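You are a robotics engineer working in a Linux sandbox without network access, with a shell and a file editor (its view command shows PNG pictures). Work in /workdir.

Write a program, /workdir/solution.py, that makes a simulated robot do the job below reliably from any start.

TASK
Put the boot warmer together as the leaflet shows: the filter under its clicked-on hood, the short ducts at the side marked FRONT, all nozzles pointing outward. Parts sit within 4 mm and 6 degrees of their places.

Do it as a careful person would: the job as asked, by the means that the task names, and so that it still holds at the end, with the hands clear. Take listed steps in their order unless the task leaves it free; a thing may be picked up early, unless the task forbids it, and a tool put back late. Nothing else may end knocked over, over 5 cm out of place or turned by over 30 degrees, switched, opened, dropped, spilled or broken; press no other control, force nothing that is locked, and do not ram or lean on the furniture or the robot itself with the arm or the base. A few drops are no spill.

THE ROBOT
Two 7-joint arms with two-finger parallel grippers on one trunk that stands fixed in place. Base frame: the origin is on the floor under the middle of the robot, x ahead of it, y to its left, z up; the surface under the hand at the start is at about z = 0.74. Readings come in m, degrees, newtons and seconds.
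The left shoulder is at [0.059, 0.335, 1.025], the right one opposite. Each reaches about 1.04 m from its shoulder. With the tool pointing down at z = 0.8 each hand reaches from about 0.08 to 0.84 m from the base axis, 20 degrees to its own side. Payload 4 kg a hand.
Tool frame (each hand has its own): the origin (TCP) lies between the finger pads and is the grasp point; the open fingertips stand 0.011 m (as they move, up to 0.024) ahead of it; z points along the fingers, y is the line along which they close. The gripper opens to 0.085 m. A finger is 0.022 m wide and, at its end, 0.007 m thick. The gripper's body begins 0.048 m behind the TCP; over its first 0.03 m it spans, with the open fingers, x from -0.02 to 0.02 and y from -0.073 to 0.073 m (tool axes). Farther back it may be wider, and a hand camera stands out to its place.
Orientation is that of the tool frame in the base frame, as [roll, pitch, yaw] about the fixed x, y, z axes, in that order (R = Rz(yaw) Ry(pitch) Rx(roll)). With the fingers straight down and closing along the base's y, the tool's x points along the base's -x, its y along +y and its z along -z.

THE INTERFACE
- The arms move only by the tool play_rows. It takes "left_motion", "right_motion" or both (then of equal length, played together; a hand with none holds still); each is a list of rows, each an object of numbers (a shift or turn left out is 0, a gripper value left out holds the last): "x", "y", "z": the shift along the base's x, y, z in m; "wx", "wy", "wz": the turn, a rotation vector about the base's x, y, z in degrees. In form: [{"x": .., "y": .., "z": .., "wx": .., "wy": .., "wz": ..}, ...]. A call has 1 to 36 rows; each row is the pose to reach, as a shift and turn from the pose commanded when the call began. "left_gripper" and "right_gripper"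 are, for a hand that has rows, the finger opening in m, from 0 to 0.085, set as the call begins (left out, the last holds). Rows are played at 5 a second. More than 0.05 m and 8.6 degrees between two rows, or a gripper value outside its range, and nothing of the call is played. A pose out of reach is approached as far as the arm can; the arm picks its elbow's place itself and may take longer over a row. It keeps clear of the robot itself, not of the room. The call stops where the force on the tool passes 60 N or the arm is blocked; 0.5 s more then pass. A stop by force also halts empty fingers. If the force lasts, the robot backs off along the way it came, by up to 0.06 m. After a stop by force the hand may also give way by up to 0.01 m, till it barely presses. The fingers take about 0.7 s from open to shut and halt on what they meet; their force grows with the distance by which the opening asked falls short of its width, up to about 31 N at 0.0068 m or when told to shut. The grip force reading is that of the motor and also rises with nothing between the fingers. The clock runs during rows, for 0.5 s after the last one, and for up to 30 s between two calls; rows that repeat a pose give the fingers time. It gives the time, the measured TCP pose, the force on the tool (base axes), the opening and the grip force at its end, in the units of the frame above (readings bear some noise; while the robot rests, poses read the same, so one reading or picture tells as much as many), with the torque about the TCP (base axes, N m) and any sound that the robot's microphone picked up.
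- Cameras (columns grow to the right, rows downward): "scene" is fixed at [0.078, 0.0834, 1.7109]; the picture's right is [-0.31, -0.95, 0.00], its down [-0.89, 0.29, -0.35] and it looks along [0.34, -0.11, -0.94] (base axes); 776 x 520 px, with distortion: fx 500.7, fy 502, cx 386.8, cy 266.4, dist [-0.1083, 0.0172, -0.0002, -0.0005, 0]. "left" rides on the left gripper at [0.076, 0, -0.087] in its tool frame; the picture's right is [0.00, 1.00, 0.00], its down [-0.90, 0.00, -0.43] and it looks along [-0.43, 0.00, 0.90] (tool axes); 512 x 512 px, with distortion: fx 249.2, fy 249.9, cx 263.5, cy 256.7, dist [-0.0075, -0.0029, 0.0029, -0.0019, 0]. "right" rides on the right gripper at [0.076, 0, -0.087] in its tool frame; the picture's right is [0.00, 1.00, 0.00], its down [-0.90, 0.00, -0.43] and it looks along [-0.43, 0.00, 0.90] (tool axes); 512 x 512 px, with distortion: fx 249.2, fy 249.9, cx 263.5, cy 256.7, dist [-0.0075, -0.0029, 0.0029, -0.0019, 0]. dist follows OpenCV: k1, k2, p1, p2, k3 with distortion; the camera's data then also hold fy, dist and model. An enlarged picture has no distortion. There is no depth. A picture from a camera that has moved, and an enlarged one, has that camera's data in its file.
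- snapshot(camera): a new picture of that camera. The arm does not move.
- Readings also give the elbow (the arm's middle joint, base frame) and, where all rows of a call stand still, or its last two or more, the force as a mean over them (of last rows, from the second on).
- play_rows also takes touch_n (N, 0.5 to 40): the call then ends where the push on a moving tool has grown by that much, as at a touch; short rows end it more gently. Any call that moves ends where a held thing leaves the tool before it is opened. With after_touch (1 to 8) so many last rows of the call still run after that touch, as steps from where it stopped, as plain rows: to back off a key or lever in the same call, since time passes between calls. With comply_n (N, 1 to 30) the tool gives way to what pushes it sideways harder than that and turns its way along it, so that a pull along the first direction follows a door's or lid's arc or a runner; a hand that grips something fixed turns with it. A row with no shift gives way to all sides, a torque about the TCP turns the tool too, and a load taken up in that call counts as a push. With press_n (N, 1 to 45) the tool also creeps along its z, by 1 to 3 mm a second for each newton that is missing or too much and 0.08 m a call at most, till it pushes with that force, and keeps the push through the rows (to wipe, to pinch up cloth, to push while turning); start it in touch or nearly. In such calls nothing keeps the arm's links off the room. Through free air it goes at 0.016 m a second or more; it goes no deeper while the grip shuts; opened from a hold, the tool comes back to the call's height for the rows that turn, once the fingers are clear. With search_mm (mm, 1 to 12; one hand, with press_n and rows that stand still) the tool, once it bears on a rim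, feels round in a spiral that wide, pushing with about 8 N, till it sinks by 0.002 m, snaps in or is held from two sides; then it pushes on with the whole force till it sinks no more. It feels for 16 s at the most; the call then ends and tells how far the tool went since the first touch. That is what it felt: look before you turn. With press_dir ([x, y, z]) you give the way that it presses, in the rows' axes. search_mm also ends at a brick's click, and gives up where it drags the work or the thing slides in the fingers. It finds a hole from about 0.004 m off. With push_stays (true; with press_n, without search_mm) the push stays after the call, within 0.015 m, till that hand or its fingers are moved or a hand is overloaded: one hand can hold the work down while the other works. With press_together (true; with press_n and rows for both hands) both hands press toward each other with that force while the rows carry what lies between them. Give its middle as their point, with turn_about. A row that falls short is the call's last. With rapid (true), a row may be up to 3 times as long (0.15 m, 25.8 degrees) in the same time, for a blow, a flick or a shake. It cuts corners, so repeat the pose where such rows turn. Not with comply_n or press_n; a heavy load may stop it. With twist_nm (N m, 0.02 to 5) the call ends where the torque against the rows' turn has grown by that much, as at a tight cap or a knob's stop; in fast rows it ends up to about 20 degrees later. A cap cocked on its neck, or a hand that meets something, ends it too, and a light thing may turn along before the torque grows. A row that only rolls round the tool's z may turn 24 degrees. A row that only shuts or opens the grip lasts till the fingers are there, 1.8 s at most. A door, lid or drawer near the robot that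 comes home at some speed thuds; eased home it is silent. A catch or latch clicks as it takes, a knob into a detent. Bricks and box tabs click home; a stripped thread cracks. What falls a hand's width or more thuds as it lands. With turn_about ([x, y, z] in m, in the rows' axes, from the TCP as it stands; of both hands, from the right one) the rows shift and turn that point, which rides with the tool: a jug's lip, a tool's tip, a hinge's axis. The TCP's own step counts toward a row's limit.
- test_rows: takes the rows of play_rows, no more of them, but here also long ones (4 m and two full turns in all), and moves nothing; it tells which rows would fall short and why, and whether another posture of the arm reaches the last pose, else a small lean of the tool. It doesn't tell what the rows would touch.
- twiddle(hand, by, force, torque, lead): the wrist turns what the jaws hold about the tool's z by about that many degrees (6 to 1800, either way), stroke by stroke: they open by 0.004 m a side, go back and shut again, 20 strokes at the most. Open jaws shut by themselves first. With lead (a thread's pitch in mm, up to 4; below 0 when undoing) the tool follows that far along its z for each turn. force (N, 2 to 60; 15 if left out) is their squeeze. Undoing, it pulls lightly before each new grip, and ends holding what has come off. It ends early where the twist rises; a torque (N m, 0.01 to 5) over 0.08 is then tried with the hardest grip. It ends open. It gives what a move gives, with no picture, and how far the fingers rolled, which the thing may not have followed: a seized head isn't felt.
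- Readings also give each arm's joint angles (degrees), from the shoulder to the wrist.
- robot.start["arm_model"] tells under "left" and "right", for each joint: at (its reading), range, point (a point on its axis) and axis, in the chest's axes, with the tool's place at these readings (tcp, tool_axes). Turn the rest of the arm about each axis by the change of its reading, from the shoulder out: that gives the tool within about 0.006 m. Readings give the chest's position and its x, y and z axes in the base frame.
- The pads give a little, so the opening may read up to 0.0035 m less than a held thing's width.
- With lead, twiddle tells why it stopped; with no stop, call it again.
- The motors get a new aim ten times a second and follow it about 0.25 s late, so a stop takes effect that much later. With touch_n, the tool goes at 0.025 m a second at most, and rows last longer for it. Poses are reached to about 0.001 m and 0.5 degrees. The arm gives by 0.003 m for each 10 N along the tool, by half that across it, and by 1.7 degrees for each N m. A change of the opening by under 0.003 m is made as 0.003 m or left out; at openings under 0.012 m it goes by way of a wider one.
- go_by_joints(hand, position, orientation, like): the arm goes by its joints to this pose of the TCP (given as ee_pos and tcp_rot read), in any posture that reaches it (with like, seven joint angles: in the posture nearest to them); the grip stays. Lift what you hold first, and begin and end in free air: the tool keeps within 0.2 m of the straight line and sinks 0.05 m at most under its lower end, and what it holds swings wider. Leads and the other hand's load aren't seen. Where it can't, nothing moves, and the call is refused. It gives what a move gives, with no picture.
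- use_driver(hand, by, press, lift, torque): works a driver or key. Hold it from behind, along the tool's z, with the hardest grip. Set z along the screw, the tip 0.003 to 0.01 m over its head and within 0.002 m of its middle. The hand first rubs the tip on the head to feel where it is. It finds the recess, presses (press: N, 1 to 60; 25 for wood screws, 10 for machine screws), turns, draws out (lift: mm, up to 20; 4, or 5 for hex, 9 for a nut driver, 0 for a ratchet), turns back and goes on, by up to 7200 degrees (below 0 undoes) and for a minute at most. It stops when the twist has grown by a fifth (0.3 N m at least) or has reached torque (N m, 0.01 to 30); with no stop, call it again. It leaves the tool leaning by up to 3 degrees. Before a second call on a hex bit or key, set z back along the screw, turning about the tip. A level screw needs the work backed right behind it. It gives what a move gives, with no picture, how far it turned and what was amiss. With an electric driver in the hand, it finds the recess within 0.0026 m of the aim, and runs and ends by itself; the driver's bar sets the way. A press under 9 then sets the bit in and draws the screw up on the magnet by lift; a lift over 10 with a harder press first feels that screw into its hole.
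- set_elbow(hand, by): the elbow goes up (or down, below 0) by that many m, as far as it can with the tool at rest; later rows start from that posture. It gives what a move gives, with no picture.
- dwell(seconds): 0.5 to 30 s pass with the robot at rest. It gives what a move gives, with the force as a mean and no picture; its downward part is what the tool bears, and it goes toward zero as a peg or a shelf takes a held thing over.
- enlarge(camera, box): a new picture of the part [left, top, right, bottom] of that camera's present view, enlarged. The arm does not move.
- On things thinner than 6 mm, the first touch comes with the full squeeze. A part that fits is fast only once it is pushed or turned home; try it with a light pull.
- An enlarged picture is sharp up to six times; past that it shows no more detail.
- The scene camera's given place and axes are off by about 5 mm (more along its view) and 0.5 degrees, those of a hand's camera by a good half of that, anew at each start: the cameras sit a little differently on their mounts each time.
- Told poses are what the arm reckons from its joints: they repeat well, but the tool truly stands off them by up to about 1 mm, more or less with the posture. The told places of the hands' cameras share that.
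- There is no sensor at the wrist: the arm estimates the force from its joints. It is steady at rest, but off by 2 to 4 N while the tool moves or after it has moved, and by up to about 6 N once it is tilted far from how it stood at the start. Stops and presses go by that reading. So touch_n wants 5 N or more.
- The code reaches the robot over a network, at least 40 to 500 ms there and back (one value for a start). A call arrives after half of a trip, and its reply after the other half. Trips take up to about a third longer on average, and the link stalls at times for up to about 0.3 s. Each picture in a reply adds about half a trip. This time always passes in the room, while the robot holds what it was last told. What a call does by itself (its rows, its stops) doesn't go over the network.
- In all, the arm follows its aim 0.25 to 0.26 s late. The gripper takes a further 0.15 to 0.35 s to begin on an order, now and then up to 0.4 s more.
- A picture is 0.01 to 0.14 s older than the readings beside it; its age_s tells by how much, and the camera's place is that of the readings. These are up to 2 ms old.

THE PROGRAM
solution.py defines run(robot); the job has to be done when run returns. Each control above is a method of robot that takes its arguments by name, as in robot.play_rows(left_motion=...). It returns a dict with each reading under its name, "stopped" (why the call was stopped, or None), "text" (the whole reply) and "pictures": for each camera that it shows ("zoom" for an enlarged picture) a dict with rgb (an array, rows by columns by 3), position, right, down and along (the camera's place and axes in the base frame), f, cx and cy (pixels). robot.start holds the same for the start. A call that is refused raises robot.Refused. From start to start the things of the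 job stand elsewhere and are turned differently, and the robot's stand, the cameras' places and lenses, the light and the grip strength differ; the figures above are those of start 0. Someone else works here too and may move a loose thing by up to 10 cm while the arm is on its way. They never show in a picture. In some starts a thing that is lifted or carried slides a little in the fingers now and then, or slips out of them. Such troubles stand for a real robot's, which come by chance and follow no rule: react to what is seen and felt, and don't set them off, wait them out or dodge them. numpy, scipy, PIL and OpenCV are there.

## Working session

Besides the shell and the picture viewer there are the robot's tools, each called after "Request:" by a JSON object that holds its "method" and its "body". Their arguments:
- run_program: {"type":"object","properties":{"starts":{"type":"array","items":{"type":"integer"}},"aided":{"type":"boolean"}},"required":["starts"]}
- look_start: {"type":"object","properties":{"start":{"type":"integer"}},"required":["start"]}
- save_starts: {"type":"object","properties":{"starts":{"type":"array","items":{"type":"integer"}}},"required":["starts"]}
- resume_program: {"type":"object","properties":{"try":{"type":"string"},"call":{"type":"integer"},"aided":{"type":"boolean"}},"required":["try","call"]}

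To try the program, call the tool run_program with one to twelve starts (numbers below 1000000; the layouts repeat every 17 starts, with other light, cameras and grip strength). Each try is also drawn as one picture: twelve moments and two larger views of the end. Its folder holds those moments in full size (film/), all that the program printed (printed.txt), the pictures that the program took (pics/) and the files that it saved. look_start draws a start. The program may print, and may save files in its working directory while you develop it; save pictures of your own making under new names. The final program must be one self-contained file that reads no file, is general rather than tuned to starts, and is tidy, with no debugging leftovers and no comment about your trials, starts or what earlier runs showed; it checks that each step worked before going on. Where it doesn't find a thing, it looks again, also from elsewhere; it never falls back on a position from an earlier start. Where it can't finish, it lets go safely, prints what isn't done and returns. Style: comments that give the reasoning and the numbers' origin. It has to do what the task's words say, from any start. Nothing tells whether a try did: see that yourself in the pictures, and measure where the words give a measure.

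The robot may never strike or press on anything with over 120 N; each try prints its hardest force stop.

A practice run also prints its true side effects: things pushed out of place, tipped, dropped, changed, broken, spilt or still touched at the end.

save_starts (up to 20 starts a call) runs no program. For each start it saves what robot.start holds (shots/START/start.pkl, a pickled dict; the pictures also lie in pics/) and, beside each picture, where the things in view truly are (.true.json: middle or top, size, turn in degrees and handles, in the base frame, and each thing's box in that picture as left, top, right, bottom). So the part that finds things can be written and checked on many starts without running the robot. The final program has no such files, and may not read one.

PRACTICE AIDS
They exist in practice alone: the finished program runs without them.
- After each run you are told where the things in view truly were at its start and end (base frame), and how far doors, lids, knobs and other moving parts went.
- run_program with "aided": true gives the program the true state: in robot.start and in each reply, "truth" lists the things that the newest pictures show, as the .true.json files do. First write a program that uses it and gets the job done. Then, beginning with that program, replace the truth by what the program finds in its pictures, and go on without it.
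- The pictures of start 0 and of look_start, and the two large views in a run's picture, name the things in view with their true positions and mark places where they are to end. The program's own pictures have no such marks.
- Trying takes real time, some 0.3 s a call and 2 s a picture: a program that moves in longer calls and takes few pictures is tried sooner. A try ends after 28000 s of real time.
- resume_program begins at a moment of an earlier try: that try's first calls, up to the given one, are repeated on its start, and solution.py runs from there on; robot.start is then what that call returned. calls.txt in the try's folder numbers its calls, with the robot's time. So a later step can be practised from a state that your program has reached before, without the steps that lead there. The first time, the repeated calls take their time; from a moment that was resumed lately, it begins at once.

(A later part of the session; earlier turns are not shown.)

```bash
cd /workdir/dev && cat src/f_job.py
```

```text
# ---------------------------------------------------------------- the job

# Survey stations of the left hand, mirrored for the right: (x and y from the base, heading, tilt).
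# Their different headings are what tells a camera's own error from the base's place.
STATIONS = [(-0.15, 0.14, 205, 12), (-0.07, 0.03, -10, 0), (0.02, 0.19, 80, 5)]
FURTHER_STATIONS = [(0.12, 0.25, 150, 25), (-0.08, 0.33, 210, 10), (-0.25, 0.25, 100, -5), (-0.2, 0.02, 215, 0)]
# While the base has not been seen, the stations are laid round the middle of what both arms reach.
MID_REACH = (0.55, 0)
# How far each part has to sink from its first possible touch.
SINKS = {"filter": 34 * MM, "hood": 16 * MM, "long duct": SPIGOT * MM, "short duct": SPIGOT * MM, "nozzle": SPIGOT * MM}
# A held part is measured this far over its first touch, which leaves room for it to have slid down.
HOVER = 28 * MM
# The first, slow part of a lift, after which the hold is checked.
LIFT = 30 * MM
HOOD = 1  # its number among the places


class Job:
    def __init__(self, robot):
        self.link = Link(robot)
        self.arms = {side: Arm(self.link, side) for side in SIDE}
        self.scene = None
        self.calibrated = False
        self.plan = None  # the carry that is under way
        self.refuge = None  # where on the table its part can be put if that fails
        self.alarms = 0  # surveys called for by the surroundings since a part was last seated
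        self.hood_tries = 0

    # ---- getting about and looking

    def other(self, arm):
        return next(other for other in self.arms.values() if other is not arm)

    def look(self, arm, *bodies):
        hands = [hand_body(each.tool, each.gap) for each in self.arms.values()]
        return View(arm.picture_of(*bodies), arm.camera, hands)

    def park(self, arm):
        """Beside the robot, out of the other arm's way."""
        pose = hand_down([0.4, 0.6 * SIDE[arm.side], HIGH], 0)
        if apart(arm.tool, pose)[0] > 10 * MM:
            arm.swing_over(pose)

    def come_to(self, arm, tool, back, gap):
        """Bring the empty hand down, and along its fingers till it is back short of a pose among the things."""
        stand_off, goal = drawn_back(tool, max(back, STAND_OFF)), drawn_back(tool, back)
        arm.swing_over(stand_off)
        # Anything may have been moved, so the hand goes down among the things only after a look, and by feel.
        arm.travel(stand_off, self.scene.skyline().clip(TABLE_Z + TALLEST))
        self.check_surroundings(arm)
        arm.follow(line_between(arm.tool, stand_off) + line_between(stand_off, goal) + [goal] * 2, gap, touch_n=15)

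    def tour(self, middle, stations, base=None):
        """Whole views from the stations round middle and, if the base is given, enlarged ones of it."""
        whole, enlarged = [], []
        for arm in sorted(self.arms.values(), key=lambda arm: abs(arm.tool[1, 3] - middle[1])):
            sign = SIDE[arm.side]
            self.park(self.other(arm))
            for x, y, heading, tilt in stations:
                # A view from short of the station serves as well.
                with contextlib.suppress(Trouble):
                    arm.swing_over(hand_down([middle[0] + x, middle[1] + sign * y, HIGH], sign * heading, tilt))
                if arm.gap < 0.08:
                    arm.set_gap(0.085)
                whole.append(self.look(arm))
                if base:
                    enlarged.append(self.look(arm, base))
        return whole, enlarged

    def far_views(self):
        """From the parking places: too coarse for the parts, but they show what stands beside them."""
        for arm in self.arms.values():
            self.park(arm)
        return [self.look(arm) for arm in self.arms.values()]

    def calibrate(self):
        """Correct the cameras' mounts by the base and by their own finger pads; returns the whole views taken."""
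        cameras = [arm.camera for arm in self.arms.values()]
        for camera in cameras:
            camera.error = np.zeros(6)
        views = [self.look(arm) for arm in self.arms.values()]
        base = find_base(views) or find_base(self.tour(MID_REACH, STATIONS + FURTHER_STATIONS)[0])
        if base is None:
            raise Trouble("the base is not to be seen")
        pads = []
        for arm in self.arms.values():
            arm.set_gap(0.03)
            body = pads_body(arm.tool, arm.gap)
            pads.append((View(arm.picture_of(body), arm.camera, []), body))
        whole, enlarged = self.tour(base.centre, STATIONS, base)
        rounds = [(7, False), (4, False), (2, False)] + FINE
        base = fit(base, enlarged, [], STANDING, rounds, cameras=cameras)[0]
        # From that far, a camera's shift and its tilt look alike; the pads, close by, tell them apart.
        for view, body in pads:
            line_up_camera(view, body)
        base = fit(base, enlarged, [], STANDING, rounds, cameras=cameras, fixed=pads)[0]
        # The arms' own errors come to 2 mm at this range; a view that is off by more shows that the base was moved.
        for view in enlarged:
            alone, residue = fit(base, [view], [], STANDING, rounds)
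            if residue > 0.4 or apart(alone.pose, base.pose)[0] > 3.5 * MM:
                raise Trouble("the base did not stay in place")
        self.calibrated = True
        return whole

    def survey(self, thorough):
        """Find everything anew. If a part is missing, look again and from more places."""
        for stations in [STATIONS + FURTHER_STATIONS] if thorough else [STATIONS, STATIONS + FURTHER_STATIONS]:
            if self.calibrated:
                views = self.tour(self.scene.base.centre if self.scene else MID_REACH, stations)[0]
            else:
                views = self.calibrate()
            base = find_base(views)
            if base:
                base = fit(base, views, [], STANDING, FINE)[0]
                # Once parts stand on the base they shade its label.
                base = turned_like(base, self.scene.base) if self.scene else face_front(base, views)
            if base:
                self.scene = Scene(views, self.far_views(), base, self.scene)
                if len(self.scene.seated) + len(self.scene.loose) == len(PLACES):
                    return
        if not base:
            raise Trouble("the base and its FRONT label are not to be seen")

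    def check_surroundings(self, arm):
        """Take a whole view, and make sure that nothing in it has been moved.

        A patch that two fresh surveys have not explained is glare or shade, and does not hold the work up.
        """
        view, load = self.look(arm), arm.load()
        # 600 mm2 is a third of the smallest part's top view.
        if self.alarms < 2 and (self.scene.misses_a_part(view, load) or self.scene.stray_area(view, load) > 600):
            self.alarms += 1
            raise Trouble("something seems to have been moved")
        return view

    def side_view(self, arm, body):
        """The other hand's view of a body, with the base in the same picture."""
        base = self.scene.base
        return aligned(self.look(self.other(arm), body, base), base, self.scene.bodies(but=base) + [body])

    # ---- picking up

    def pick(self, arm, plan, may_regrip):
        """Take the plan's part; returns False if it is still on the table and calls for a new plan."""
        scene, part, grip = self.scene, plan.part, plan.grip
        others = scene.bodies(but=part)
        # The last look is from 12 mm short of the part, so that little time is left for it to be moved.
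        back = finger_reach(grip.width) - carry(inverse(grip.pose), part.shape.corners)[:, 2].min() + 12 * MM
        scene.tried.append(part.pose @ grip.pose)
        self.come_to(arm, part.pose @ grip.pose, back, opened(grip, SPARE_ON))
        view = self.look(arm, part)
        # From so near, a true fit scores 0.75 and more, and a false one up to 0.6.
        part = right_way_up(refit(part, [view], others, needed=0.65), view, others)
        scene.loose[scene.loose.index(plan.part)] = part
        if offset(part, plan.part)[1] > 25:
            return False
        tool = part.pose @ grip.pose
        arm.settle(drawn_back(tool, back))
        # The force reading wavers as the arm moves, so one early stop is no proof of a touch.
        if arm.feel_to(tool) > 2 * MM and arm.feel_to(tool) > 2 * MM:
            arm.move(drawn_back(tool, back))
            raise Trouble(f"the hand met something on its way to the {part.kind}")
        arm.settle(tool)
        arm.set_gap(0)
        # The pads give, so the opening reads up to 3.5 mm less than the width.
        if not -4 * MM < arm.gap - grip.width < 2 * MM:
            self.release(arm)
            raise Trouble(f"the fingers did not close on the {part.kind}")
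        scene.loose.remove(part)
        arm.held = part.at(inverse(grip.pose))
        arm.move(shifted(tool, LIFT * Z), step=10 * MM)
        if may_regrip and stayed_behind(part, LIFT, self.look(arm, part, *arm.load()), others):
            # Carried by its rim it would swing or fall. The grip's place was not at fault, and may be used again.
            arm.feel_to(tool)
            self.release(arm)
            scene.loose.append(part)
            scene.tried.pop()
            return False
        return True

    # ---- putting in place

    def find_held(self, arm, view):
        known = arm.load()[0]
        body = held_fit(known, arm.tool, view, self.side_view(arm, known), self.scene.bodies())
        if body is None:
            raise Trouble(f"cannot see how the {known.kind} sits in the fingers")
        arm.held = known.at(inverse(arm.tool) @ body.pose)

    def seat_goal(self, place, like):
        """The place's goal as last measured, the same way round as like."""
        goal = seat(self.scene.base, place)
        if goal.kind == "nozzle":
            # A duct has some play in its socket, and the nozzle goes where the duct really is.
            duct = self.scene.seated[GOES_ON[place]]
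            goal = goal.at(duct.pose @ inverse(seat(self.scene.base, GOES_ON[place]).pose) @ goal.pose)
        return turned_like(goal, like)

    def measure_seat(self, arm, place, views):
        scene = self.scene
        scene.move_base(refit(scene.base, views, scene.bodies(but=scene.base) + arm.load()))
        if PLACES[place][0] == "nozzle":
            under = GOES_ON[place]
            others = scene.bodies(but=scene.seated[under]) + arm.load()
            scene.seated[under] = fit(seat(scene.base, under), views, others, (1, 1, 0.05, 0.05, 0.05, 1), FINE)[0]

    def line_up(self, arm, goal, height, place=None):
        """Hold the part at that height over its goal; returns the tool pose that would put it there.

        The arm's error changes with its pose, so part and seat are measured again after any large correction.
        """
        for _ in range(4):
            whole, close = self.check_surroundings(arm), self.look(arm, goal, *arm.load())
            if place is not None:
                self.measure_seat(arm, place, [whole, close])
                goal = self.seat_goal(place, goal)
            self.find_held(arm, close)
            tool = goal.pose @ inverse(arm.held.pose)
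            if hand_body(tool, arm.gap).clearance(self.scene.bodies()) < 0.5 * MM:
                raise Trouble(f"the {goal.kind} has slid too far in the fingers")
            distance, angle = apart(arm.tool, shifted(tool, height * Z))
            arm.settle(shifted(tool, height * Z))
            if distance < 15 * MM and angle < 3:
                break
        return tool

    def release(self, arm):
        arm.held = None
        arm.set_gap(min(arm.gap + SPARE_OFF, 0.085))
        arm.move(drawn_back(arm.tool, STAND_OFF), step=15 * MM)

    def insert(self, arm, place, goal):
        scene, sink = self.scene, SINKS[goal.kind]
        if place == HOOD:
            self.link.clicked = False
        arm.travel(shifted(goal.pose @ inverse(arm.held.pose), (sink + HOVER) * Z), scene.skyline())
        for attempt in range(4):
            tool = self.line_up(arm, goal, sink + HOVER, place)
            # The arm yields, so it has to aim some 6 mm too deep for the seat to be felt.
            high = arm.feel_to(shifted(tool, -6 * MM * Z)) - 6 * MM
            if high > sink - 4 * MM and attempt:
                # Feeling round is for the rim only: on a part that is in, it drags the base along.
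                arm.press(10, search_mm=3)
            elif 2.5 * MM < high <= sink - 4 * MM:
                arm.press(12)
            # The part's height in the fingers is known to 3 mm; a part that is this far in drops home by itself.
            # If no seat at all was felt, the base may have been moved away, which a second look will show.
            if arm.tool[2, 3] - tool[2, 3] < 5.5 * MM and (high > -5 * MM or attempt):
                break
            arm.move(at_height(arm.tool, tool[2, 3] + sink + HOVER))
        else:
            raise Trouble(f"the {goal.kind} does not go in")
        if place == HOOD and not self.link.clicked:
            # Beyond some 30 N the hood slides in the fingers.
            arm.press_till_click((12, 20, 27))
        self.release(arm)
        goal = seat(scene.base, place)
        others = [body for body in scene.bodies() if not (place == HOOD and body.kind == "filter")]
        body = seated_fit(goal, [self.look(arm, goal), self.side_view(arm, goal)], others)
        if body is None:
            raise Trouble(f"the {goal.kind} does not sit in its place")
        scene.seated[place] = body

    def click_hood(self):
        """Push the hood home with the shut fingertips, which can push harder than a grip."""
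        scene = self.scene
        top = seat(scene.base, HOOD).corners[:, 2].max()
        others = scene.bodies(but=scene.seated[HOOD])
        tools = [hand_down([*scene.base.centre[:2], top + finger_reach(0)], heading) for heading in range(0, 360, 15)]
        tools = [tool for tool in tools if hand_body(tool, 0).clearance(others) > 4 * MM]
        for side, tool in sorted(itertools.product(SIDE, tools), key=lambda choice: strain(*choice, 10))[:1]:
            arm = self.arms[side]
            self.park(self.other(arm))
            self.come_to(arm, tool, HOVER, 0)
            arm.settle(shifted(tool, HOVER * Z))
            if arm.feel_to(shifted(tool, -6 * MM * Z)) < 12 * MM:
                arm.press_till_click((20, 32, 45))
            arm.move(drawn_back(tool, STAND_OFF))

    def set_down(self, arm, goal):
        """Stand the held part on the table at goal."""
        arm.travel(shifted(goal.pose @ inverse(arm.held.pose), HOVER * Z), self.scene.skyline())
        tool = self.line_up(arm, goal, HOVER)
        if arm.feel_to(shifted(tool, -6 * MM * Z)) > 10 * MM:
            raise Trouble(f"the {goal.kind} met something over the table")
        self.release(arm)
        self.scene.loose.append(refit(goal, [self.look(arm, goal)], self.scene.bodies()))

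    def let_go(self, arm):
        """After trouble: put what the hand holds on table that is seen to be bare, by feel."""
        choices = plans(self.scene, arm.load(), table_goals(self.scene, self.refuge, [-Z]), self.refuge, held=self.plan)
        with contextlib.suppress(Trouble):
            self.park(self.other(arm))
        fine = {TABLE}
        for goal in itertools.chain([self.refuge], (plan.goal for plan in itertools.islice(choices, 0, 30, 5))):
            with contextlib.suppress(Trouble):
                # What has been moved may be the base with everything on it, so the way leads over that height.
                arm.travel(goal.pose @ inverse(arm.held.pose), self.scene.skyline().clip(0.97))
                labels = self.look(arm).tally(goal, self.scene.bodies() + arm.load()).sum(0)
                if labels[list(fine)].sum() >= 0.85 * labels.sum():
                    arm.move(shifted(goal.pose @ inverse(arm.held.pose), 130 * MM * Z))
                    break
                # If the part's colour shows at a second spot too, it is the part itself that has slid into view.
                fine.add(COLOUR[goal.kind])
            if not arm.held:
                return
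        arm.feel_to(shifted(arm.tool, (TABLE_Z - 15 * MM - arm.load()[0].corners[:, 2].min()) * Z))
        self.release(arm)

    # ---- the order of work

    def next_plan(self, place):
        """What to carry next for this place, and whether it goes there or first to the table."""
        scene = self.scene
        goal = seat(scene.base, place)
        parts = [part for part in scene.loose if part.kind == goal.kind]
        if not parts:
            raise Trouble(f"no {goal.kind} is to be seen")
        in_the_way = [part for part in scene.loose if part.corners[:, 2].min() > TABLE_Z + 15 * MM]
        plan = None if in_the_way else next(plans(scene, parts, [goal], None, SEATING_LEAN), None)
        if plan:
            return plan, True
        neighbours = sorted((part for part in scene.loose if part not in parts),
                            key=lambda part: min(np.linalg.norm(part.centre - body.centre) for body in parts + [goal]))
        for part in in_the_way + parts + neighbours[:3]:
            plan = detour(scene, part, goal if part in parts else None)
            if plan:
                return plan, False
        raise Trouble(f"found no way to take hold of a {goal.kind}")

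    def fill(self, place):
        for attempt in range(10):
            self.plan, direct = self.next_plan(place)
            self.refuge = self.plan.part if direct else self.plan.goal
            arm = self.arms[self.plan.side]
            self.other(arm).swing_over(watching_pose(self.other(arm), self.scene, self.plan))
            if not self.pick(arm, self.plan, may_regrip=attempt < 4):
                continue
            if direct:
                return self.insert(arm, place, self.plan.goal)
            self.set_down(arm, self.plan.goal)
        raise Trouble(f"the {PLACES[place][0]} could not be brought to its place")

    def secure_hood(self):
        """A hood that doesn't click even under the fingertips sits askew, and is put on anew, twice at most."""
        while not self.link.clicked and self.hood_tries < 3:
            self.click_hood()
            self.hood_tries += 1
            if not self.link.clicked and self.hood_tries < 3:
                self.scene.loose.append(self.scene.seated.pop(HOOD))
                self.fill(HOOD)

    def empty_hands(self):
        for arm in self.arms.values():
            if arm.held:
                self.let_go(arm)

    def work(self):
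        """Survey and fill the places until a survey finds them all filled; returns whether one did."""
        setbacks = 0  # troubles in a row with no part seated in between
        for _ in range(50):
            try:
                self.empty_hands()
                self.survey(thorough=setbacks > 2)
                if len(self.scene.seated) == len(PLACES) and (self.link.clicked or self.hood_tries == 3):
                    return True
                for place in range(len(PLACES)):
                    if place not in self.scene.seated:
                        self.fill(place)
                        self.scene.tried.clear()
                        setbacks = self.alarms = 0
                    if place == HOOD:
                        self.secure_hood()
            except Trouble as trouble:
                print(f"Looking again: {trouble}.")
                setbacks += 1
                if setbacks == 10:
                    break
        return False

    def assemble(self):
        checked = self.work()
        with contextlib.suppress(Trouble):
            self.empty_hands()
        for arm in self.arms.values():
            with contextlib.suppress(Trouble):
                self.park(arm)
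        undone = [PLACES[place][0] for place in range(len(PLACES)) if not self.scene or place not in self.scene.seated]
        undone += ["the hood's click"] * (not self.link.clicked) + ["the last check"] * (not checked)
        print("Not done: " + ", ".join(undone) if undone else "The boot warmer is put together.")


def run(robot):
    Job(robot).assemble()
```

```bash
cd /workdir/dev && cat src/e_plan.py; cat build.py; python3 build.py final; wc -l ../solution.py
```

```text
# ---------------------------------------------------------------- choosing a grip

# Where the pads may go: (closing axis, width across it, spots (y, z) midway between the pads), in mm.
# The filter's and the hood's first spots keep the fingertips 3 mm and more off the base.
GRIP_SPOTS = {"filter": [(X, 14, [(0, 47), (0, 25), (0, 3)]), (Y, 60, [(0, 40), (0, 25), (0, 10)])],
              "hood": [(X, 25, [(0, 15), (0, 6)]), (Y, 71, [(0, 15), (0, 10), (0, 6)])],
              "long duct": [(X, 32.6, [(0, 107), (0, 68), (0, 30)]), (Y, 44.6, [(0, 107), (0, 68), (0, 30)])],
              "short duct": [(X, 32.6, [(0, 52), (0, 41), (0, 30)]), (Y, 44.6, [(0, 52), (0, 41), (0, 30)])],
              "nozzle": [(X, 32.6, [(0, 58), (0, 40)]), (Y, 45, [(0, 24), (0, 19), (0, 14)])]}
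# Poorer holds, for parts that have fallen over. The nozzle's last is across the two slopes of its neck.
MAKESHIFT_SPOTS = {"filter": [(Z, 50, [(-15, 25), (15, 25)]), (Y, 60, [(0, 35), (0, 15)])],
                   "hood": [(Z, 21, [(-22, 10.5), (22, 10.5)]), (X, 25, [(-22, 10.5), (22, 10.5)]),
                            (Y, 71, [(0, 10.5)])],
                   "long duct": [],
                   "short duct": [(Z, 66, [(0, 33)])],
                   "nozzle": [(X, 32.6, [(-15, 62), (-28, 73), (0, 25)]),
                              (unit(np.array([0, 33, 20.8])), 45, [(-4, 50), (-6.5, 54)])]}
# What the open fingers leave to spare in all, going onto a part and coming off it.
SPARE_ON, SPARE_OFF = 18 * MM, 12 * MM
# The hand leans by 57 degrees at most, which lets one move turn a part onto its next side. Seating a part
# it leans by 42 at most; beyond that the camera sees too little of the base.
MOST_LEAN, SEATING_LEAN = 57, 42
Grip = collections.namedtuple("Grip", "pose width cost")
Plan = collections.namedtuple("Plan", "side grip part goal")


def opened(grip, spare):
    return min(grip.width + spare, 0.085)


@functools.cache
def grips_on(kind):
    """Tool poses in the part's frame, from all round each closing axis, that give the pads a fair hold."""
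    shape, grips = SHAPES[kind], []
    for makeshift, table in enumerate((GRIP_SPOTS, MAKESHIFT_SPOTS)):
        for axis, width, spots in table[kind]:
            tip, edge = finger_reach(width * MM), Y if axis[0] else X
            pads = np.array(box(np.linspace(-10, 10, 6), (1 - width / 2, width / 2 - 1), np.linspace(-36, -1, 12)))
            depths = range(-8, 15, 2) if makeshift else range(0, 21, 5)
            for spot, angle, depth, flip in itertools.product(spots, range(0, 360, 10), depths, (0, 180)):
                axes = turn(axis, angle) @ np.column_stack([edge, axis, np.cross(edge, axis)]) @ turn(Z, flip)
                pose = pose_of(np.array([0, *spot]) * MM + axes[:, 2] * (depth * MM - tip), axes)
                touching = (shape.distance(carry(pose, pads * MM + tip * Z)) < 0).reshape(6, 2, 12).mean((0, 2)).min()
                if touching > (0.11 if makeshift else 0.16):
                    # A nozzle's head hides its spigot from a camera on the mouth's side.
                    blind = kind == "nozzle" and axes[1, 0] < 0
                    grips.append(Grip(pose, width * MM, 1.5 * (1 - touching) + width / 50 + blind + 1.5 * makeshift))
    return grips


def strain(side, tools, most_lean):
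    """Cost of holding the tool at these poses, and 50 mm above and behind them; inf where the arm can't."""
    lean = np.degrees(np.arccos(np.clip(-tools[..., 2, 2], -1, 1)))
    cost = np.where(lean < most_lean, lean / 20, np.inf)
    for poses in (tools, shifted(tools, 50 * MM * Z), drawn_back(tools, 50 * MM)):
        wrists, length, joints = posture(side, poses)
        bend, roll, crossing = joints[..., 5], joints[..., 6], -SIDE[side] * wrists[..., 1]
        # Each starts to cost at its first limit and is ruled out at the second, just short of the arm's own.
        for value, easy, limit in ((length, 0.66, FARTHEST - 0.006), (-length, -0.34, -NEAREST - 0.01),
                                   (bend, 100, MOST_BEND - 2), (-bend, -35, -20), (abs(roll), 120, 160),
                                   (crossing, 0, 0.22)):
            cost = cost + np.where(value < limit, np.maximum(value - easy, 0) / (limit - easy) / 3, np.inf)
    return cost


def crowding(scene, part, grip, spare, others):
    """Cost of how near the hand comes to things on its way to the part; inf if it would touch."""
    tool = part.pose @ grip.pose
    # A hold that came to nothing is tried once more, and only if there is no fair other one.
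    repeats = sum(distance < 25 * MM and angle < 25 for distance, angle in (apart(tool, pose) for pose in scene.tried))
    shut = hand_body(tool, grip.width + 2 * MM)
    if repeats > 1 or shut.corners[:, 2].min() < TABLE_Z + 1.5 * MM:
        return np.inf
    way = [drawn_back(tool, back) for back in (0, 20 * MM, 40 * MM, STAND_OFF)]
    hands = [hand_body(pose, opened(grip, spare)) for pose in way + [shifted(way[-1], 50 * MM * Z)]]
    if GRID.headroom(hands, scene.foreign) < 0 or shut.clearance(others) < 2.5 * MM or shut.clearance([part]) < 0:
        return np.inf
    least = 20 * MM
    for hand in hands:
        # The base's top is level and exactly known, so the fingers may come nearer to it.
        least = min(least, hand.clearance(others[1:]), hand.clearance(others[:1]) + 2 * MM)
        if least < 4 * MM or hand.clearance([part]) < 2 * MM:
            return np.inf
    # With a load, the hand comes and goes vertically.
    if any(shut.at(shifted(tool, rise * MM * Z)).clearance(others) < 4 * MM for rise in (30, 70)):
        return np.inf
    return 2 * max(1 - least / (14 * MM), 0) + 3 * repeats


def efforts(side, poses, grips, most_lean):
    """The strain of each grip (columns) on a part at each pose (rows); inf also where a fingertip is in the table."""
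    tools = np.array(poses)[:, None] @ np.array([grip.pose for grip in grips])
    widths, up = np.array([grip.width for grip in grips]), tools[..., 2, :]
    lowest = up[..., 3] + finger_reach(widths) * up[..., 2] - 11 * MM * abs(up[..., 0]) - widths / 2 * abs(up[..., 1])
    possible = (lowest > TABLE_Z) & (-up[..., 2] > np.cos(np.radians(most_lean)))
    costs = np.full(possible.shape, np.inf)
    costs[possible] = strain(side, tools[possible], most_lean)
    return costs


def plans(scene, parts, goals, moving, most_lean=MOST_LEAN, held=None):
    """Yield the ways to carry one of the parts to one of the goals with one grip, easiest first.

    moving is the scene's entry for the part, if the parts given are only imagined.
    held is the plan by which the part has been taken, if it is already in the hand.
    """
    goals = [goal.at(goal.pose @ same) for goal in goals for same in ALIKE[goal.kind]]
    grips = [held.grip] if held else grips_on(parts[0].kind)
    options = []
    for (number, part), side in itertools.product(enumerate(parts), [held.side] if held else SIDE):
        taking = np.array([grip.cost for grip in grips])
        if not held:
            taking += efforts(side, [part.pose], grips, MOST_LEAN)[0]
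        usable = np.flatnonzero(np.isfinite(taking))
        if len(goals) and len(usable):
            poses = np.array([goal.pose for goal in goals])
            # Leaning away from the camera puts it right over the part, where it can't see the underside.
            away = np.maximum(poses[:, 2] @ np.array([grips[u].pose[:, 0] for u in usable]).T, 0)
            costs = taking[usable] + efforts(side, poses, [grips[u] for u in usable], most_lean) + 3 * away
            options += [(costs[g, u], number, usable[u], g, side) for g, u in np.argwhere(np.isfinite(costs))]

    @functools.cache
    def others(number):
        """The things round a part, or None if it lies under one of them and can't be lifted."""
        part = parts[number]
        bodies = scene.bodies(but=moving or part)
        lifted = (part.at(shifted(part.pose, rise * MM * Z)) for rise in (20, 40, 70))
        return bodies if held or all(body.clearance(bodies) > -MM for body in lifted) else None

    @functools.cache
    def crowd(number, choice):
        if others(number) is None:
            return np.inf
        return 0 if held else crowding(scene, parts[number], grips[choice], SPARE_ON, others(number))

    # The collision tests are slow and only add to a cost, so they are made in the order of the costs so far.
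    tested = []
    for cost, number, choice, goal, side in sorted(options) + [(np.inf,) * 5]:
        while tested and tested[0][0] <= cost:
            yield heapq.heappop(tested)[-1]
        if np.isfinite(cost) and np.isfinite(crowd(number, choice)):
            cost += crowd(number, choice) + crowding(scene, goals[goal], grips[choice], SPARE_OFF, others(number))
            if np.isfinite(cost):
                heapq.heappush(tested, (cost, number, choice, goal, side,
                                        Plan(side, grips[choice], parts[number], goals[goal])))


def table_goals(scene, part, downs):
    """Poses on bare table, resting with one of these directions down."""
    goals = [resting(part.kind, down, yaw, spot, TABLE_Z)
             for spot in scene.free_spots() for down in downs for yaw in range(0, 360, 30)]
    return [goal for goal in goals if goal.clearance(scene.bodies(but=part)) > 15 * MM
            and (scene.table & (scene.foreign == 0))[GRID.cell(goal.corners)].all()]


def detour(scene, part, goal):
    """A plan that sets a part down on the table, a move nearer to its goal (or just aside); None if there is none.

    A fallen part may need several: from its head onto a side and from there upright, each turned to suit the next.
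    """
    onward, most_lean = [goal], SEATING_LEAN
    for least, most in ((0, 5), (5, 100), (100, 181)):
        if lean_of(part) < least:
            break
        downs = [down for down in RESTS[part.kind] if least <= lean_of(resting(part.kind, down, 0, 0, 0)) < most]
        goals = untried = table_goals(scene, part, downs)
        while plan := next(plans(scene, [part], untried, None), None):
            if goal is None or any(plans(scene, [plan.goal], onward, part, most_lean)):
                return plan
            untried = [body for body in untried if offset(body, plan.goal)[1] > 5]
        onward, most_lean = goals, MOST_LEAN
    return None


def watching_pose(arm, scene, plan):
    """Where the idle hand's camera best sees the plan's part come down, well away from the working hand."""
    part = plan.goal.at(shifted(plan.goal.pose, 40 * MM * Z))
    tools = np.array([plan.part.pose, part.pose]) @ plan.grip.pose
    busy = np.vstack([tools[:, :2, 3], posture(plan.side, tools)[0][:, :2]])
    in_the_way = scene.bodies(but=plan.part) + [hand_body(tools[1], plan.grip.width)]
    points = carry(part.pose, part.shape.points[::3])
    own_sight = unit((tools[1] @ arm.mount)[:3, 3] - part.centre)

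    def cost(tool):
        eye = (tool @ arm.mount)[:3, 3]
        hidden = np.any([body.entry(eye, points) < 1 for body in in_the_way], axis=0).mean()
        nearness = max(0.3 - np.linalg.norm(busy - tool[:2, 3], axis=1).min(), 0)
        # Two lines of sight fix a depth best where they cross squarely.
        return strain(arm.side, tool, 60) + 6 * hidden + 30 * nearness + 3 * (unit(eye - part.centre) @ own_sight) ** 2

    # The hand points at the part, with its camera under or over it; the part is in view either way.
    choices = itertools.product(SIDE[arm.side] * np.arange(60, 136, 15), (0.36, 0.44, 0.52), ((0, 55), (180, -50)))
    return min((hand_down([*(part.centre + radius * turn(Z, around) @ X)[:2], HIGH - 20 * MM], around + flip, tilt)
                for around, radius, (flip, tilt) in choices), key=cost)
import sys
from devutil import source
s=source()
if 'final' not in sys.argv: s+=open('/workdir/dev/wrap.py').read()
for a in sys.argv[1:]:
    if a[0]=='{': s=s.replace('_CHAOS=None','_CHAOS='+a)
open('/workdir/solution.py','w').write(s); compile(s,'s','exec'); print(len(s.splitlines()),'lines')
1819 lines
1819 ../solution.py
```

```bash
cd /workdir/dev && cat t53.py; cat calls.py; cat sumlog.sh; python3 calls.py 021_start81 975 1010
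```

```text
# how often do joints 1, 3, 5, 7 come near their stops, and how does each episode begin
import pickle,glob,numpy as np,sys,os
for d in sorted(sum((glob.glob('/workdir/runs/'+g) for g in sys.argv[1:]),[])):
    if not os.path.exists(d+'/rec.pkl'): continue
    rec=pickle.load(open(d+'/rec.pkl','rb'))['rec']; cur={}
    for n,(name,k,q) in enumerate(rec,1):
        if not q: continue
        if name=='go_by_joints': cur[k['hand']]=dict(n=n,like=np.round(k['like']),got=np.round(q[k['hand']+'_joint angles']),pos=np.round(k['position'],2),done=False)
        for h,c in cur.items():
            j=np.array(q.get(h+'_joint angles',[0]*7))
            if not c['done'] and (abs(j[[0,2,4]]).max()>150 or abs(j[6])>173):
                c['done']=True; print(d[-11:],h[0],c['n'],n,c['pos'],'like',c['like'][:3],'got',c['got'][:3],'then',j.round())
from devutil import *
S=load(); R=Run(S,sys.argv[1]); a,b=int(sys.argv[2]),int(sys.argv[3])
for n in range(a,b+1):
    name,k,r=R.rec[n-1]
    if name!='play_rows': print(n,name,k); continue
    h='left' if 'left_motion' in k else 'right'; m=k[h+'_motion']
    f=lambda w:[round(w[c]*(1e3 if len(c)==1 else 1),1) for c in('x','y','z','wx','wy','wz')]
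    print(n,h,len(m),'first',f(m[0]),'last',f(m[-1]),{a:b for a,b in k.items() if 'motion' not in a})
    if r:
        t=tool_of(S,r,h); p=S.posture(h,t)
        print('    ->',r['t'],r[h+'_ee_pos'],r[h+'_tcp_rot'],'j',r[h+'_joint angles'],'model len/bend/roll',np.round(p[1],3),np.round(p[2:]),r['stopped'])
        if 'text' in sys.argv: print(r['text'])
#!/bin/bash
# summary of a run number
for d in /workdir/runs/$1_*; do echo "== $(basename $d) $(grep -c PLAN $d/log.txt) plans, $(grep -c search_mm $d/log.txt) searches, $(grep -c '  held' $d/log.txt) looks, $(grep -c REFUSED $d/log.txt) refused; $(tail -1 $d/log.txt)"; grep "PRINT\|Traceback\|Error" $d/log.txt | grep -v "is put together" | cut -c1-150 | head -${2:-8}; done
975 right 17 first [-0.0, 0.1, -2.9, -0.0, 0.0, -0.0] last [-0.2, 0.9, -49.9, -0.2, 0.0, -0.3] {'touch_n': 8}
    -> 2195.1 [0.4325, 0.0364, 0.9735] [179.9, 13.3, -96.7] j [175.4, -48.3, 99.6, 90.0, 46.7, 69.6, -175.4] model len/bend/roll 0.535 [[  21.   28.  -29.   88.    6.   56. -145.]] None
976 right 3 first [0.0, 0.0, 15.0, 0.0, 0.0, 0.0] last [0.0, 0.0, 15.0, 0.0, 0.0, 0.0] {}
    -> 2196.3 [0.4326, 0.0359, 0.9885] [179.9, 13.3, -96.7] j [175.3, -47.3, 98.8, 88.4, 45.5, 71.5, -174.5] model len/bend/roll 0.542 [[  21.   28.  -29.   86.    6.   59. -145.]] None
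977 enlarge {'camera': 'right', 'box': [0, 0, 512, 512]}
978 enlarge {'camera': 'right', 'box': [120, 173, 404, 457]}
979 enlarge {'camera': 'left', 'box': [149, 45, 336, 232]}
980 right 3 first [-0.7, 2.0, 0.0, -0.2, -0.0, -0.5] last [-0.7, 2.0, 0.0, -0.2, -0.0, -0.5] {}
    -> 2199.4 [0.4321, 0.0373, 0.9884] [179.9, 13.3, -97.2] j [175.5, -47.2, 99.0, 88.4, 45.5, 71.3, -175.1] model len/bend/roll 0.542 [[  21.   28.  -29.   86.    6.   59. -146.]] None
981 right 3 first [-0.2, 0.6, 0.1, -0.2, -0.0, -0.0] last [-0.2, 0.6, 0.1, -0.2, -0.0, -0.0] {}
    -> 2200.8 [0.432, 0.0362, 0.9893] [179.9, 13.3, -97.2] j [175.4, -47.1, 98.9, 88.5, 45.4, 71.3, -175.1] model len/bend/roll 0.542 [[  21.   28.  -29.   86.    6.   59. -145.]] None
982 right 3 first [-0.1, 1.7, -0.8, -0.2, -0.0, -0.0] last [-0.1, 1.7, -0.8, -0.2, -0.0, -0.0] {}
    -> 2201.6 [0.432, 0.0363, 0.9892] [179.9, 13.3, -97.2] j [175.4, -47.1, 98.9, 88.5, 45.4, 71.3, -175.1] model len/bend/roll 0.542 [[  21.   28.  -29.   86.    6.   59. -146.]] None
983 right 17 first [-0.0, 0.1, -3.0, -0.0, -0.0, -0.0] last [-0.1, 1.6, -50.7, -0.2, -0.0, -0.0] {'touch_n': 8}
    -> 2204.4 [0.4316, 0.0348, 0.9597] [179.9, 13.7, -97.2] j [175.0, -47.9, 101.6, 92.3, 46.5, 66.1, -175.8] model len/bend/roll 0.525 [[  21.   29.  -29.   90.    6.   53. -145.]] None
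984 right 4 first [0.0, 0.0, 0.0, 0.0, 0.0, 0.0] last [0.0, 0.0, 0.0, 0.0, 0.0, 0.0] {'press_n': 10, 'press_dir': [0, 0, -1], 'search_mm': 3}
    -> 2222.4 [0.4329, 0.0334, 0.9458] [179.6, 14.6, -95.3] j [174.4, -48.4, 103.3, 93.9, 45.9, 63.0, -172.8] model len/bend/roll 0.519 [[  20.   30.  -28.   91.    5.   51. -141.]] None
985 right 1 first [0.0, 0.0, 0.0, 0.0, 0.0, 0.0] last [0.0, 0.0, 0.0, 0.0, 0.0, 0.0] {'right_gripper': 0.0445}
    -> 2224.1 [0.4329, 0.0335, 0.9459] [179.5, 14.6, -95.4] j [174.5, -48.3, 103.4, 93.8, 45.9, 63.0, -172.9] model len/bend/roll 0.519 [[  20.   30.  -28.   91.    5.   51. -141.]] None
986 right 7 first [-0.2, -3.5, 13.5, 0.0, 0.0, 0.0] last [-1.1, -17.6, 67.7, 0.0, 0.0, 0.0] {}
    -> 2226.1 [0.4326, 0.0117, 1.0097] [179.7, 13.7, -95.0] j [170.6, -43.6, 98.6, 88.9, 40.1, 71.5, -167.9] model len/bend/roll 0.541 [[  16.   25.  -31.   86.    4.   62. -140.]] None
987 enlarge {'camera': 'right', 'box': [183, 195, 345, 357]}
988 enlarge {'camera': 'left', 'box': [167, 78, 318, 229]}
989 right 1 first [0.0, 0.0, 10.3, 0.0, 0.0, 0.0] last [0.0, 0.0, 10.3, 0.0, 0.0, 0.0] {}
    -> 2228.1 [0.4322, 0.0113, 1.0198] [179.7, 13.7, -95.0] j [170.6, -43.0, 98.1, 87.6, 39.3, 72.9, -167.4] model len/bend/roll 0.546 [[  16.   25.  -32.   85.    4.   63. -140.]] None
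990 right 3 first [0.0, 0.0, 30.1, -4.6, 0.3, 0.0] last [0.0, 0.0, 90.2, -13.7, 0.9, 0.0] {}
    -> 2229.3 [0.4339, 0.0115, 1.0501] [179.7, 9.1, -95.1] j [175.5, -47.4, 90.9, 79.2, 46.2, 87.7, -172.1] model len/bend/roll 0.58 [[  20.   25.  -30.   77.    7.   74. -143.]] None
991 go_by_joints {'hand': 'left', 'position': [0.4, 0.6, 1.11], 'like': [-62.62941196117369, 18.738593584929102, -36.501081516706684, 75.48883916171843, 11.017435135779348, 89.27168441166741, 27.466134010255082], 'orientation': [180.0, 0.0, 0.0]}
992 left 3 first [-0.8, 0.5, 0.1, -0.1, 0.1, -0.0] last [-0.8, 0.5, 0.1, -0.1, 0.1, -0.0] {}
    -> 2236.2 [0.3995, 0.6, 1.1099] [-179.8, -0.1, 0.0] j [-60.9, 19.4, -33.3, 74.4, 10.6, 89.0, 29.0] model len/bend/roll 0.584 [[-63.  19. -37.  76.  11.  89.  27.]] None
993 right 1 first [0.0, 0.0, 0.0, 0.0, 0.0, 0.0] last [0.0, 0.0, 0.0, 0.0, 0.0, 0.0] {}
    -> 2237.0 [0.4333, 0.0116, 1.0502] [179.7, 9.1, -95.1] j [175.6, -47.3, 90.9, 79.2, 46.2, 87.7, -172.1] model len/bend/roll 0.58 [[  20.   25.  -30.   77.    7.   74. -143.]] None
994 right 2 first [0.0, 0.0, 29.9, -4.5, 0.3, 0.0] last [0.0, 0.0, 59.8, -9.1, 0.5, 0.0] {}
    -> 2237.8 [0.4345, 0.0115, 1.0522] [179.7, 9.1, -95.1] j [175.6, -47.2, 90.9, 78.8, 46.1, 88.0, -171.9] model len/bend/roll 0.582 [[  20.   25.  -30.   76.    7.   74. -143.]] None
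995 right 1 first [0.0, 0.0, 0.0, 0.0, 0.0, 0.0] last [0.0, 0.0, 0.0, 0.0, 0.0, 0.0] {'right_gripper': 0.085}
    -> 2239.2 [0.4345, 0.0115, 1.0523] [179.7, 9.1, -95.6] j [175.6, -47.1, 91.0, 78.9, 46.0, 87.9, -172.3] model len/bend/roll 0.581 [[  20.   25.  -30.   76.    7.   74. -144.]] None
996 enlarge {'camera': 'right', 'box': [0, 0, 512, 512]}
997 right 1 first [0.0, 0.0, 0.0, 0.0, 0.0, 0.0] last [0.0, 0.0, 0.0, 0.0, 0.0, 0.0] {}
    -> 2240.2 [0.4345, 0.0115, 1.0522] [179.7, 9.1, -95.6] j [175.6, -47.1, 91.0, 78.9, 46.0, 87.9, -172.3] model len/bend/roll 0.581 [[  20.   25.  -30.   76.    7.   74. -144.]] None
998 right 2 first [0.0, 0.0, 28.9, -4.5, 0.3, 0.0] last [0.0, 0.0, 57.8, -9.1, 0.6, 0.0] {}
    -> 2241.0 [0.4355, 0.0112, 1.0534] [179.7, 9.1, -95.6] j [175.6, -47.1, 91.0, 78.6, 46.0, 88.1, -172.1] model len/bend/roll 0.583 [[  20.   25.  -30.   76.    7.   74. -143.]] None
999 enlarge {'camera': 'right', 'box': [0, 0, 512, 512]}
1000 right 1 first [0.0, 0.0, 0.0, 0.0, 0.0, 0.0] last [0.0, 0.0, 0.0, 0.0, 0.0, 0.0] {}
    -> 2242.0 [0.4355, 0.0112, 1.0534] [179.7, 9.1, -95.6] j [175.6, -47.1, 91.1, 78.6, 46.0, 88.1, -172.1] model len/bend/roll 0.583 [[  20.   25.  -30.   76.    7.   74. -143.]] None
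1001 right 2 first [0.0, 0.0, 28.3, -4.5, 0.3, 0.0] last [0.0, 0.0, 56.6, -9.1, 0.6, 0.0] {}
    -> 2242.8 [0.4363, 0.0107, 1.0554] [-179.8, 9.0, -95.5] j [175.7, -46.7, 91.1, 78.5, 46.2, 88.2, -172.1] model len/bend/roll 0.583 [[  20.   25.  -30.   76.    7.   74. -144.]] None
1002 enlarge {'camera': 'right', 'box': [0, 0, 512, 512]}
1003 right 1 first [0.0, 0.0, 0.0, 0.0, 0.0, 0.0] last [0.0, 0.0, 0.0, 0.0, 0.0, 0.0] {}
    -> 2243.8 [0.4364, 0.0107, 1.0552] [-179.8, 9.0, -95.5] j [175.7, -46.8, 91.1, 78.5, 46.2, 88.1, -172.1] model len/bend/roll 0.583 [[  20.   25.  -30.   76.    7.   74. -144.]] None
1004 right 2 first [0.0, 0.0, 27.4, -4.5, 0.5, -0.0] last [0.0, 0.0, 54.8, -8.9, 1.1, -0.0] {}
    -> 2244.6 [0.4371, 0.0101, 1.0568] [-179.8, 9.0, -95.5] j [175.6, -46.7, 91.1, 78.2, 46.1, 88.4, -171.9] model len/bend/roll 0.584 [[  20.   25.  -30.   76.    7.   75. -144.]] None
1005 right 1 first [0.0, 0.0, 0.0, 0.0, 0.0, 0.0] last [0.0, 0.0, 0.0, 0.0, 0.0, 0.0] {}
    -> 2245.5 [0.437, 0.0101, 1.0566] [-179.8, 9.0, -95.5] j [175.6, -46.7, 91.1, 78.3, 46.1, 88.3, -171.9] model len/bend/roll 0.584 [[  20.   25.  -30.   76.    7.   75. -144.]] None
1006 right 2 first [0.0, 0.0, 26.7, -4.5, 0.5, -0.0] last [0.0, 0.0, 53.4, -8.9, 1.1, -0.0] {}
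    -> 2246.3 [0.437, 0.0102, 1.0587] [-179.7, 9.5, -96.0] j [175.1, -46.4, 90.8, 78.6, 46.0, 87.9, -172.3] model len/bend/roll 0.583 [[  20.   25.  -30.   76.    7.   74. -144.]] None
1007 enlarge {'camera': 'right', 'box': [0, 0, 512, 512]}
1008 right 1 first [0.0, 0.0, 0.0, 0.0, 0.0, 0.0] last [0.0, 0.0, 0.0, 0.0, 0.0, 0.0] {}
    -> 2247.3 [0.4371, 0.0101, 1.0586] [-179.7, 9.5, -96.0] j [175.1, -46.4, 90.8, 78.5, 46.0, 87.9, -172.3] model len/bend/roll 0.582 [[  20.   25.  -30.   76.    7.   74. -144.]] None
1009 right 2 first [0.0, 0.0, 25.7, -4.7, 0.6, -0.0] last [0.0, 0.0, 51.4, -9.4, 1.3, -0.0] {}
    -> 2248.2 [0.4386, 0.0096, 1.0604] [-179.7, 9.5, -96.0] j [175.1, -46.4, 90.8, 78.1, 45.9, 88.2, -172.0] model len/bend/roll 0.584 [[  20.   25.  -30.   76.    7.   75. -144.]] None
1010 enlarge {'camera': 'right', 'box': [0, 0, 512, 512]}
```

```bash
cd /workdir/dev && python3 t53.py '017_*' '018_*' '019_*' '020_*' '021_*' | cut -c1-200
```

```text
017_start33 r 139 139 [ 0.33 -0.26  1.09] like [-168.   14. -139.] got [-158.   14. -126.] then [-158.   14. -126.  127.  -42.   69.  109.]
017_start34 r 138 139 [ 0.25 -0.37  1.09] like [-158.   11.  -92.] got [-149.   16.  -84.] then [-151.   15.  -85.  122.  -29.   90.  -50.]
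017_start34 r 318 318 [ 0.19 -0.35  1.09] like [ 169.   11. -114.] got [ 166.    6. -107.] then [ 166.    6. -107.  126.  -24.  103.  -30.]
017_start35 r 45 45 [ 0.25 -0.37  1.09] like [-159.   11.  -93.] got [-150.   16.  -85.] then [-150.   16.  -85.  122.  -30.   90.  -50.]
017_start35 l 274 290 [0.32 0.21 1.11] like [ -80.   10. -118.] got [ -77.    9. -111.] then [-138.  -32. -153.   75.  -14.   76.  163.]
017_start38 l 136 136 [0.25 0.29 1.09] like [ 161.   14. -140.] got [ 157.   12. -136.] then [ 157.   12. -136.  132.  -35.   92.  -46.]
017_start38 l 198 198 [0.34 0.3  1.09] like [-160.   12. -123.] got [-151.   12. -111.] then [-151.   12. -111.  124.  -40.   74.  114.]
017_start38 r 328 344 [ 0.33 -0.28  1.11] like [-102.   10. -125.] got [ -96.   11. -116.] then [-157.  -40. -166.   67.   -9.   74.  175.]
017_start39 l 356 356 [0.25 0.41 1.09] like [-178.   11. -100.] got [-166.   11.  -84.] then [-166.   11.  -84.  123.  -33.   91.  -47.]
017_start41 r 294 294 [ 0.28 -0.32  1.09] like [-174.   12. -119.] got [-166.   10. -106.] then [-166.   10. -106.  127.  -37.   87.  -50.]
017_start42 l 72 72 [0.27 0.34 1.09] like [-171.   11. -112.] got [-162.    8.  -96.] then [-162.    8.  -96.  126.  -35.   91.  -46.]
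018_start46 r 222 222 [ 0.65 -0.13  1.11] like [  2.  28. -26.] got [  3.  28. -24.] then [   3.   28.  -24.   65.    9.   64. -174.]
018_start46 r 411 411 [ 0.65 -0.13  1.11] like [  2.  28. -26.] got [  3.  28. -24.] then [   3.   28.  -24.   65.    8.   64. -174.]
021_start75 r 162 179 [ 0.64 -0.22  1.11] like [  6.  44. -18.] got [  6.  44. -18.] then [ 22.  59. -43. 118. 159.  42.  52.]
021_start76 l 300 300 [0.65 0.14 1.11] like [  0.  27. -27.] got [  0.  27. -26.] then [   0.   27.  -26.   67.    9.   63. -173.]
021_start76 l 417 417 [0.65 0.14 1.11] like [  0.  27. -27.] got [  0.  27. -26.] then [   0.   27.  -26.   67.    9.   63. -173.]
021_start76 l 435 452 [ 0.52 -0.06  1.11] like [ 38.  48. -17.] got [ 37.  47. -17.] then [ 52.  52. -24. 118. 154.  43.  29.]
021_start76 l 1365 1365 [0.13 0.07 1.09] like [ -16.   23. -162.] got [ -15.   23. -156.] then [ -15.   23. -156.  135.   59.   83. -115.]
021_start76 l 1607 1607 [0.65 0.14 1.11] like [  0.  27. -27.] got [  0.  27. -26.] then [   0.   27.  -26.   67.    9.   63. -173.]
021_start76 l 1962 1962 [0.65 0.14 1.11] like [  0.  27. -27.] got [  0.  27. -26.] then [   0.   27.  -26.   67.    9.   63. -173.]
021_start76 l 2282 2282 [0.65 0.14 1.11] like [  0.  27. -27.] got [  0.  27. -26.] then [   0.   27.  -26.   67.    9.   63. -174.]
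021_start76 l 2654 2654 [0.65 0.14 1.11] like [  0.  27. -27.] got [  0.  27. -26.] then [   0.   27.  -26.   67.    9.   63. -173.]
021_start76 l 2978 2979 [0.65 0.14 1.11] like [  0.  27. -27.] got [  1.  27. -25.] then [   1.   27.  -25.   67.    8.   63. -173.]
021_start76 l 3109 3109 [0.13 0.06 1.09] like [ -15.   22. -161.] got [ -14.   22. -155.] then [ -14.   22. -155.  134.   59.   83. -116.]
021_start76 l 3223 3223 [0.13 0.06 1.09] like [ -15.   22. -161.] got [ -13.   21. -154.] then [ -13.   21. -154.  134.   59.   83. -116.]
021_start76 l 3349 3350 [0.65 0.14 1.11] like [  0.  27. -27.] got [  1.  27. -25.] then [   1.   27.  -25.   68.    8.   62. -173.]
021_start76 l 3672 3672 [0.65 0.14 1.11] like [  0.  27. -27.] got [  0.  27. -26.] then [   0.   27.  -26.   67.    9.   63. -174.]
021_start81 r 946 962 [ 0.36 -0.28  1.11] like [99. -9. 78.] got [101. -18.  71.] then [ 176.  -52.   93.   88.   51.   79. -175.]
```

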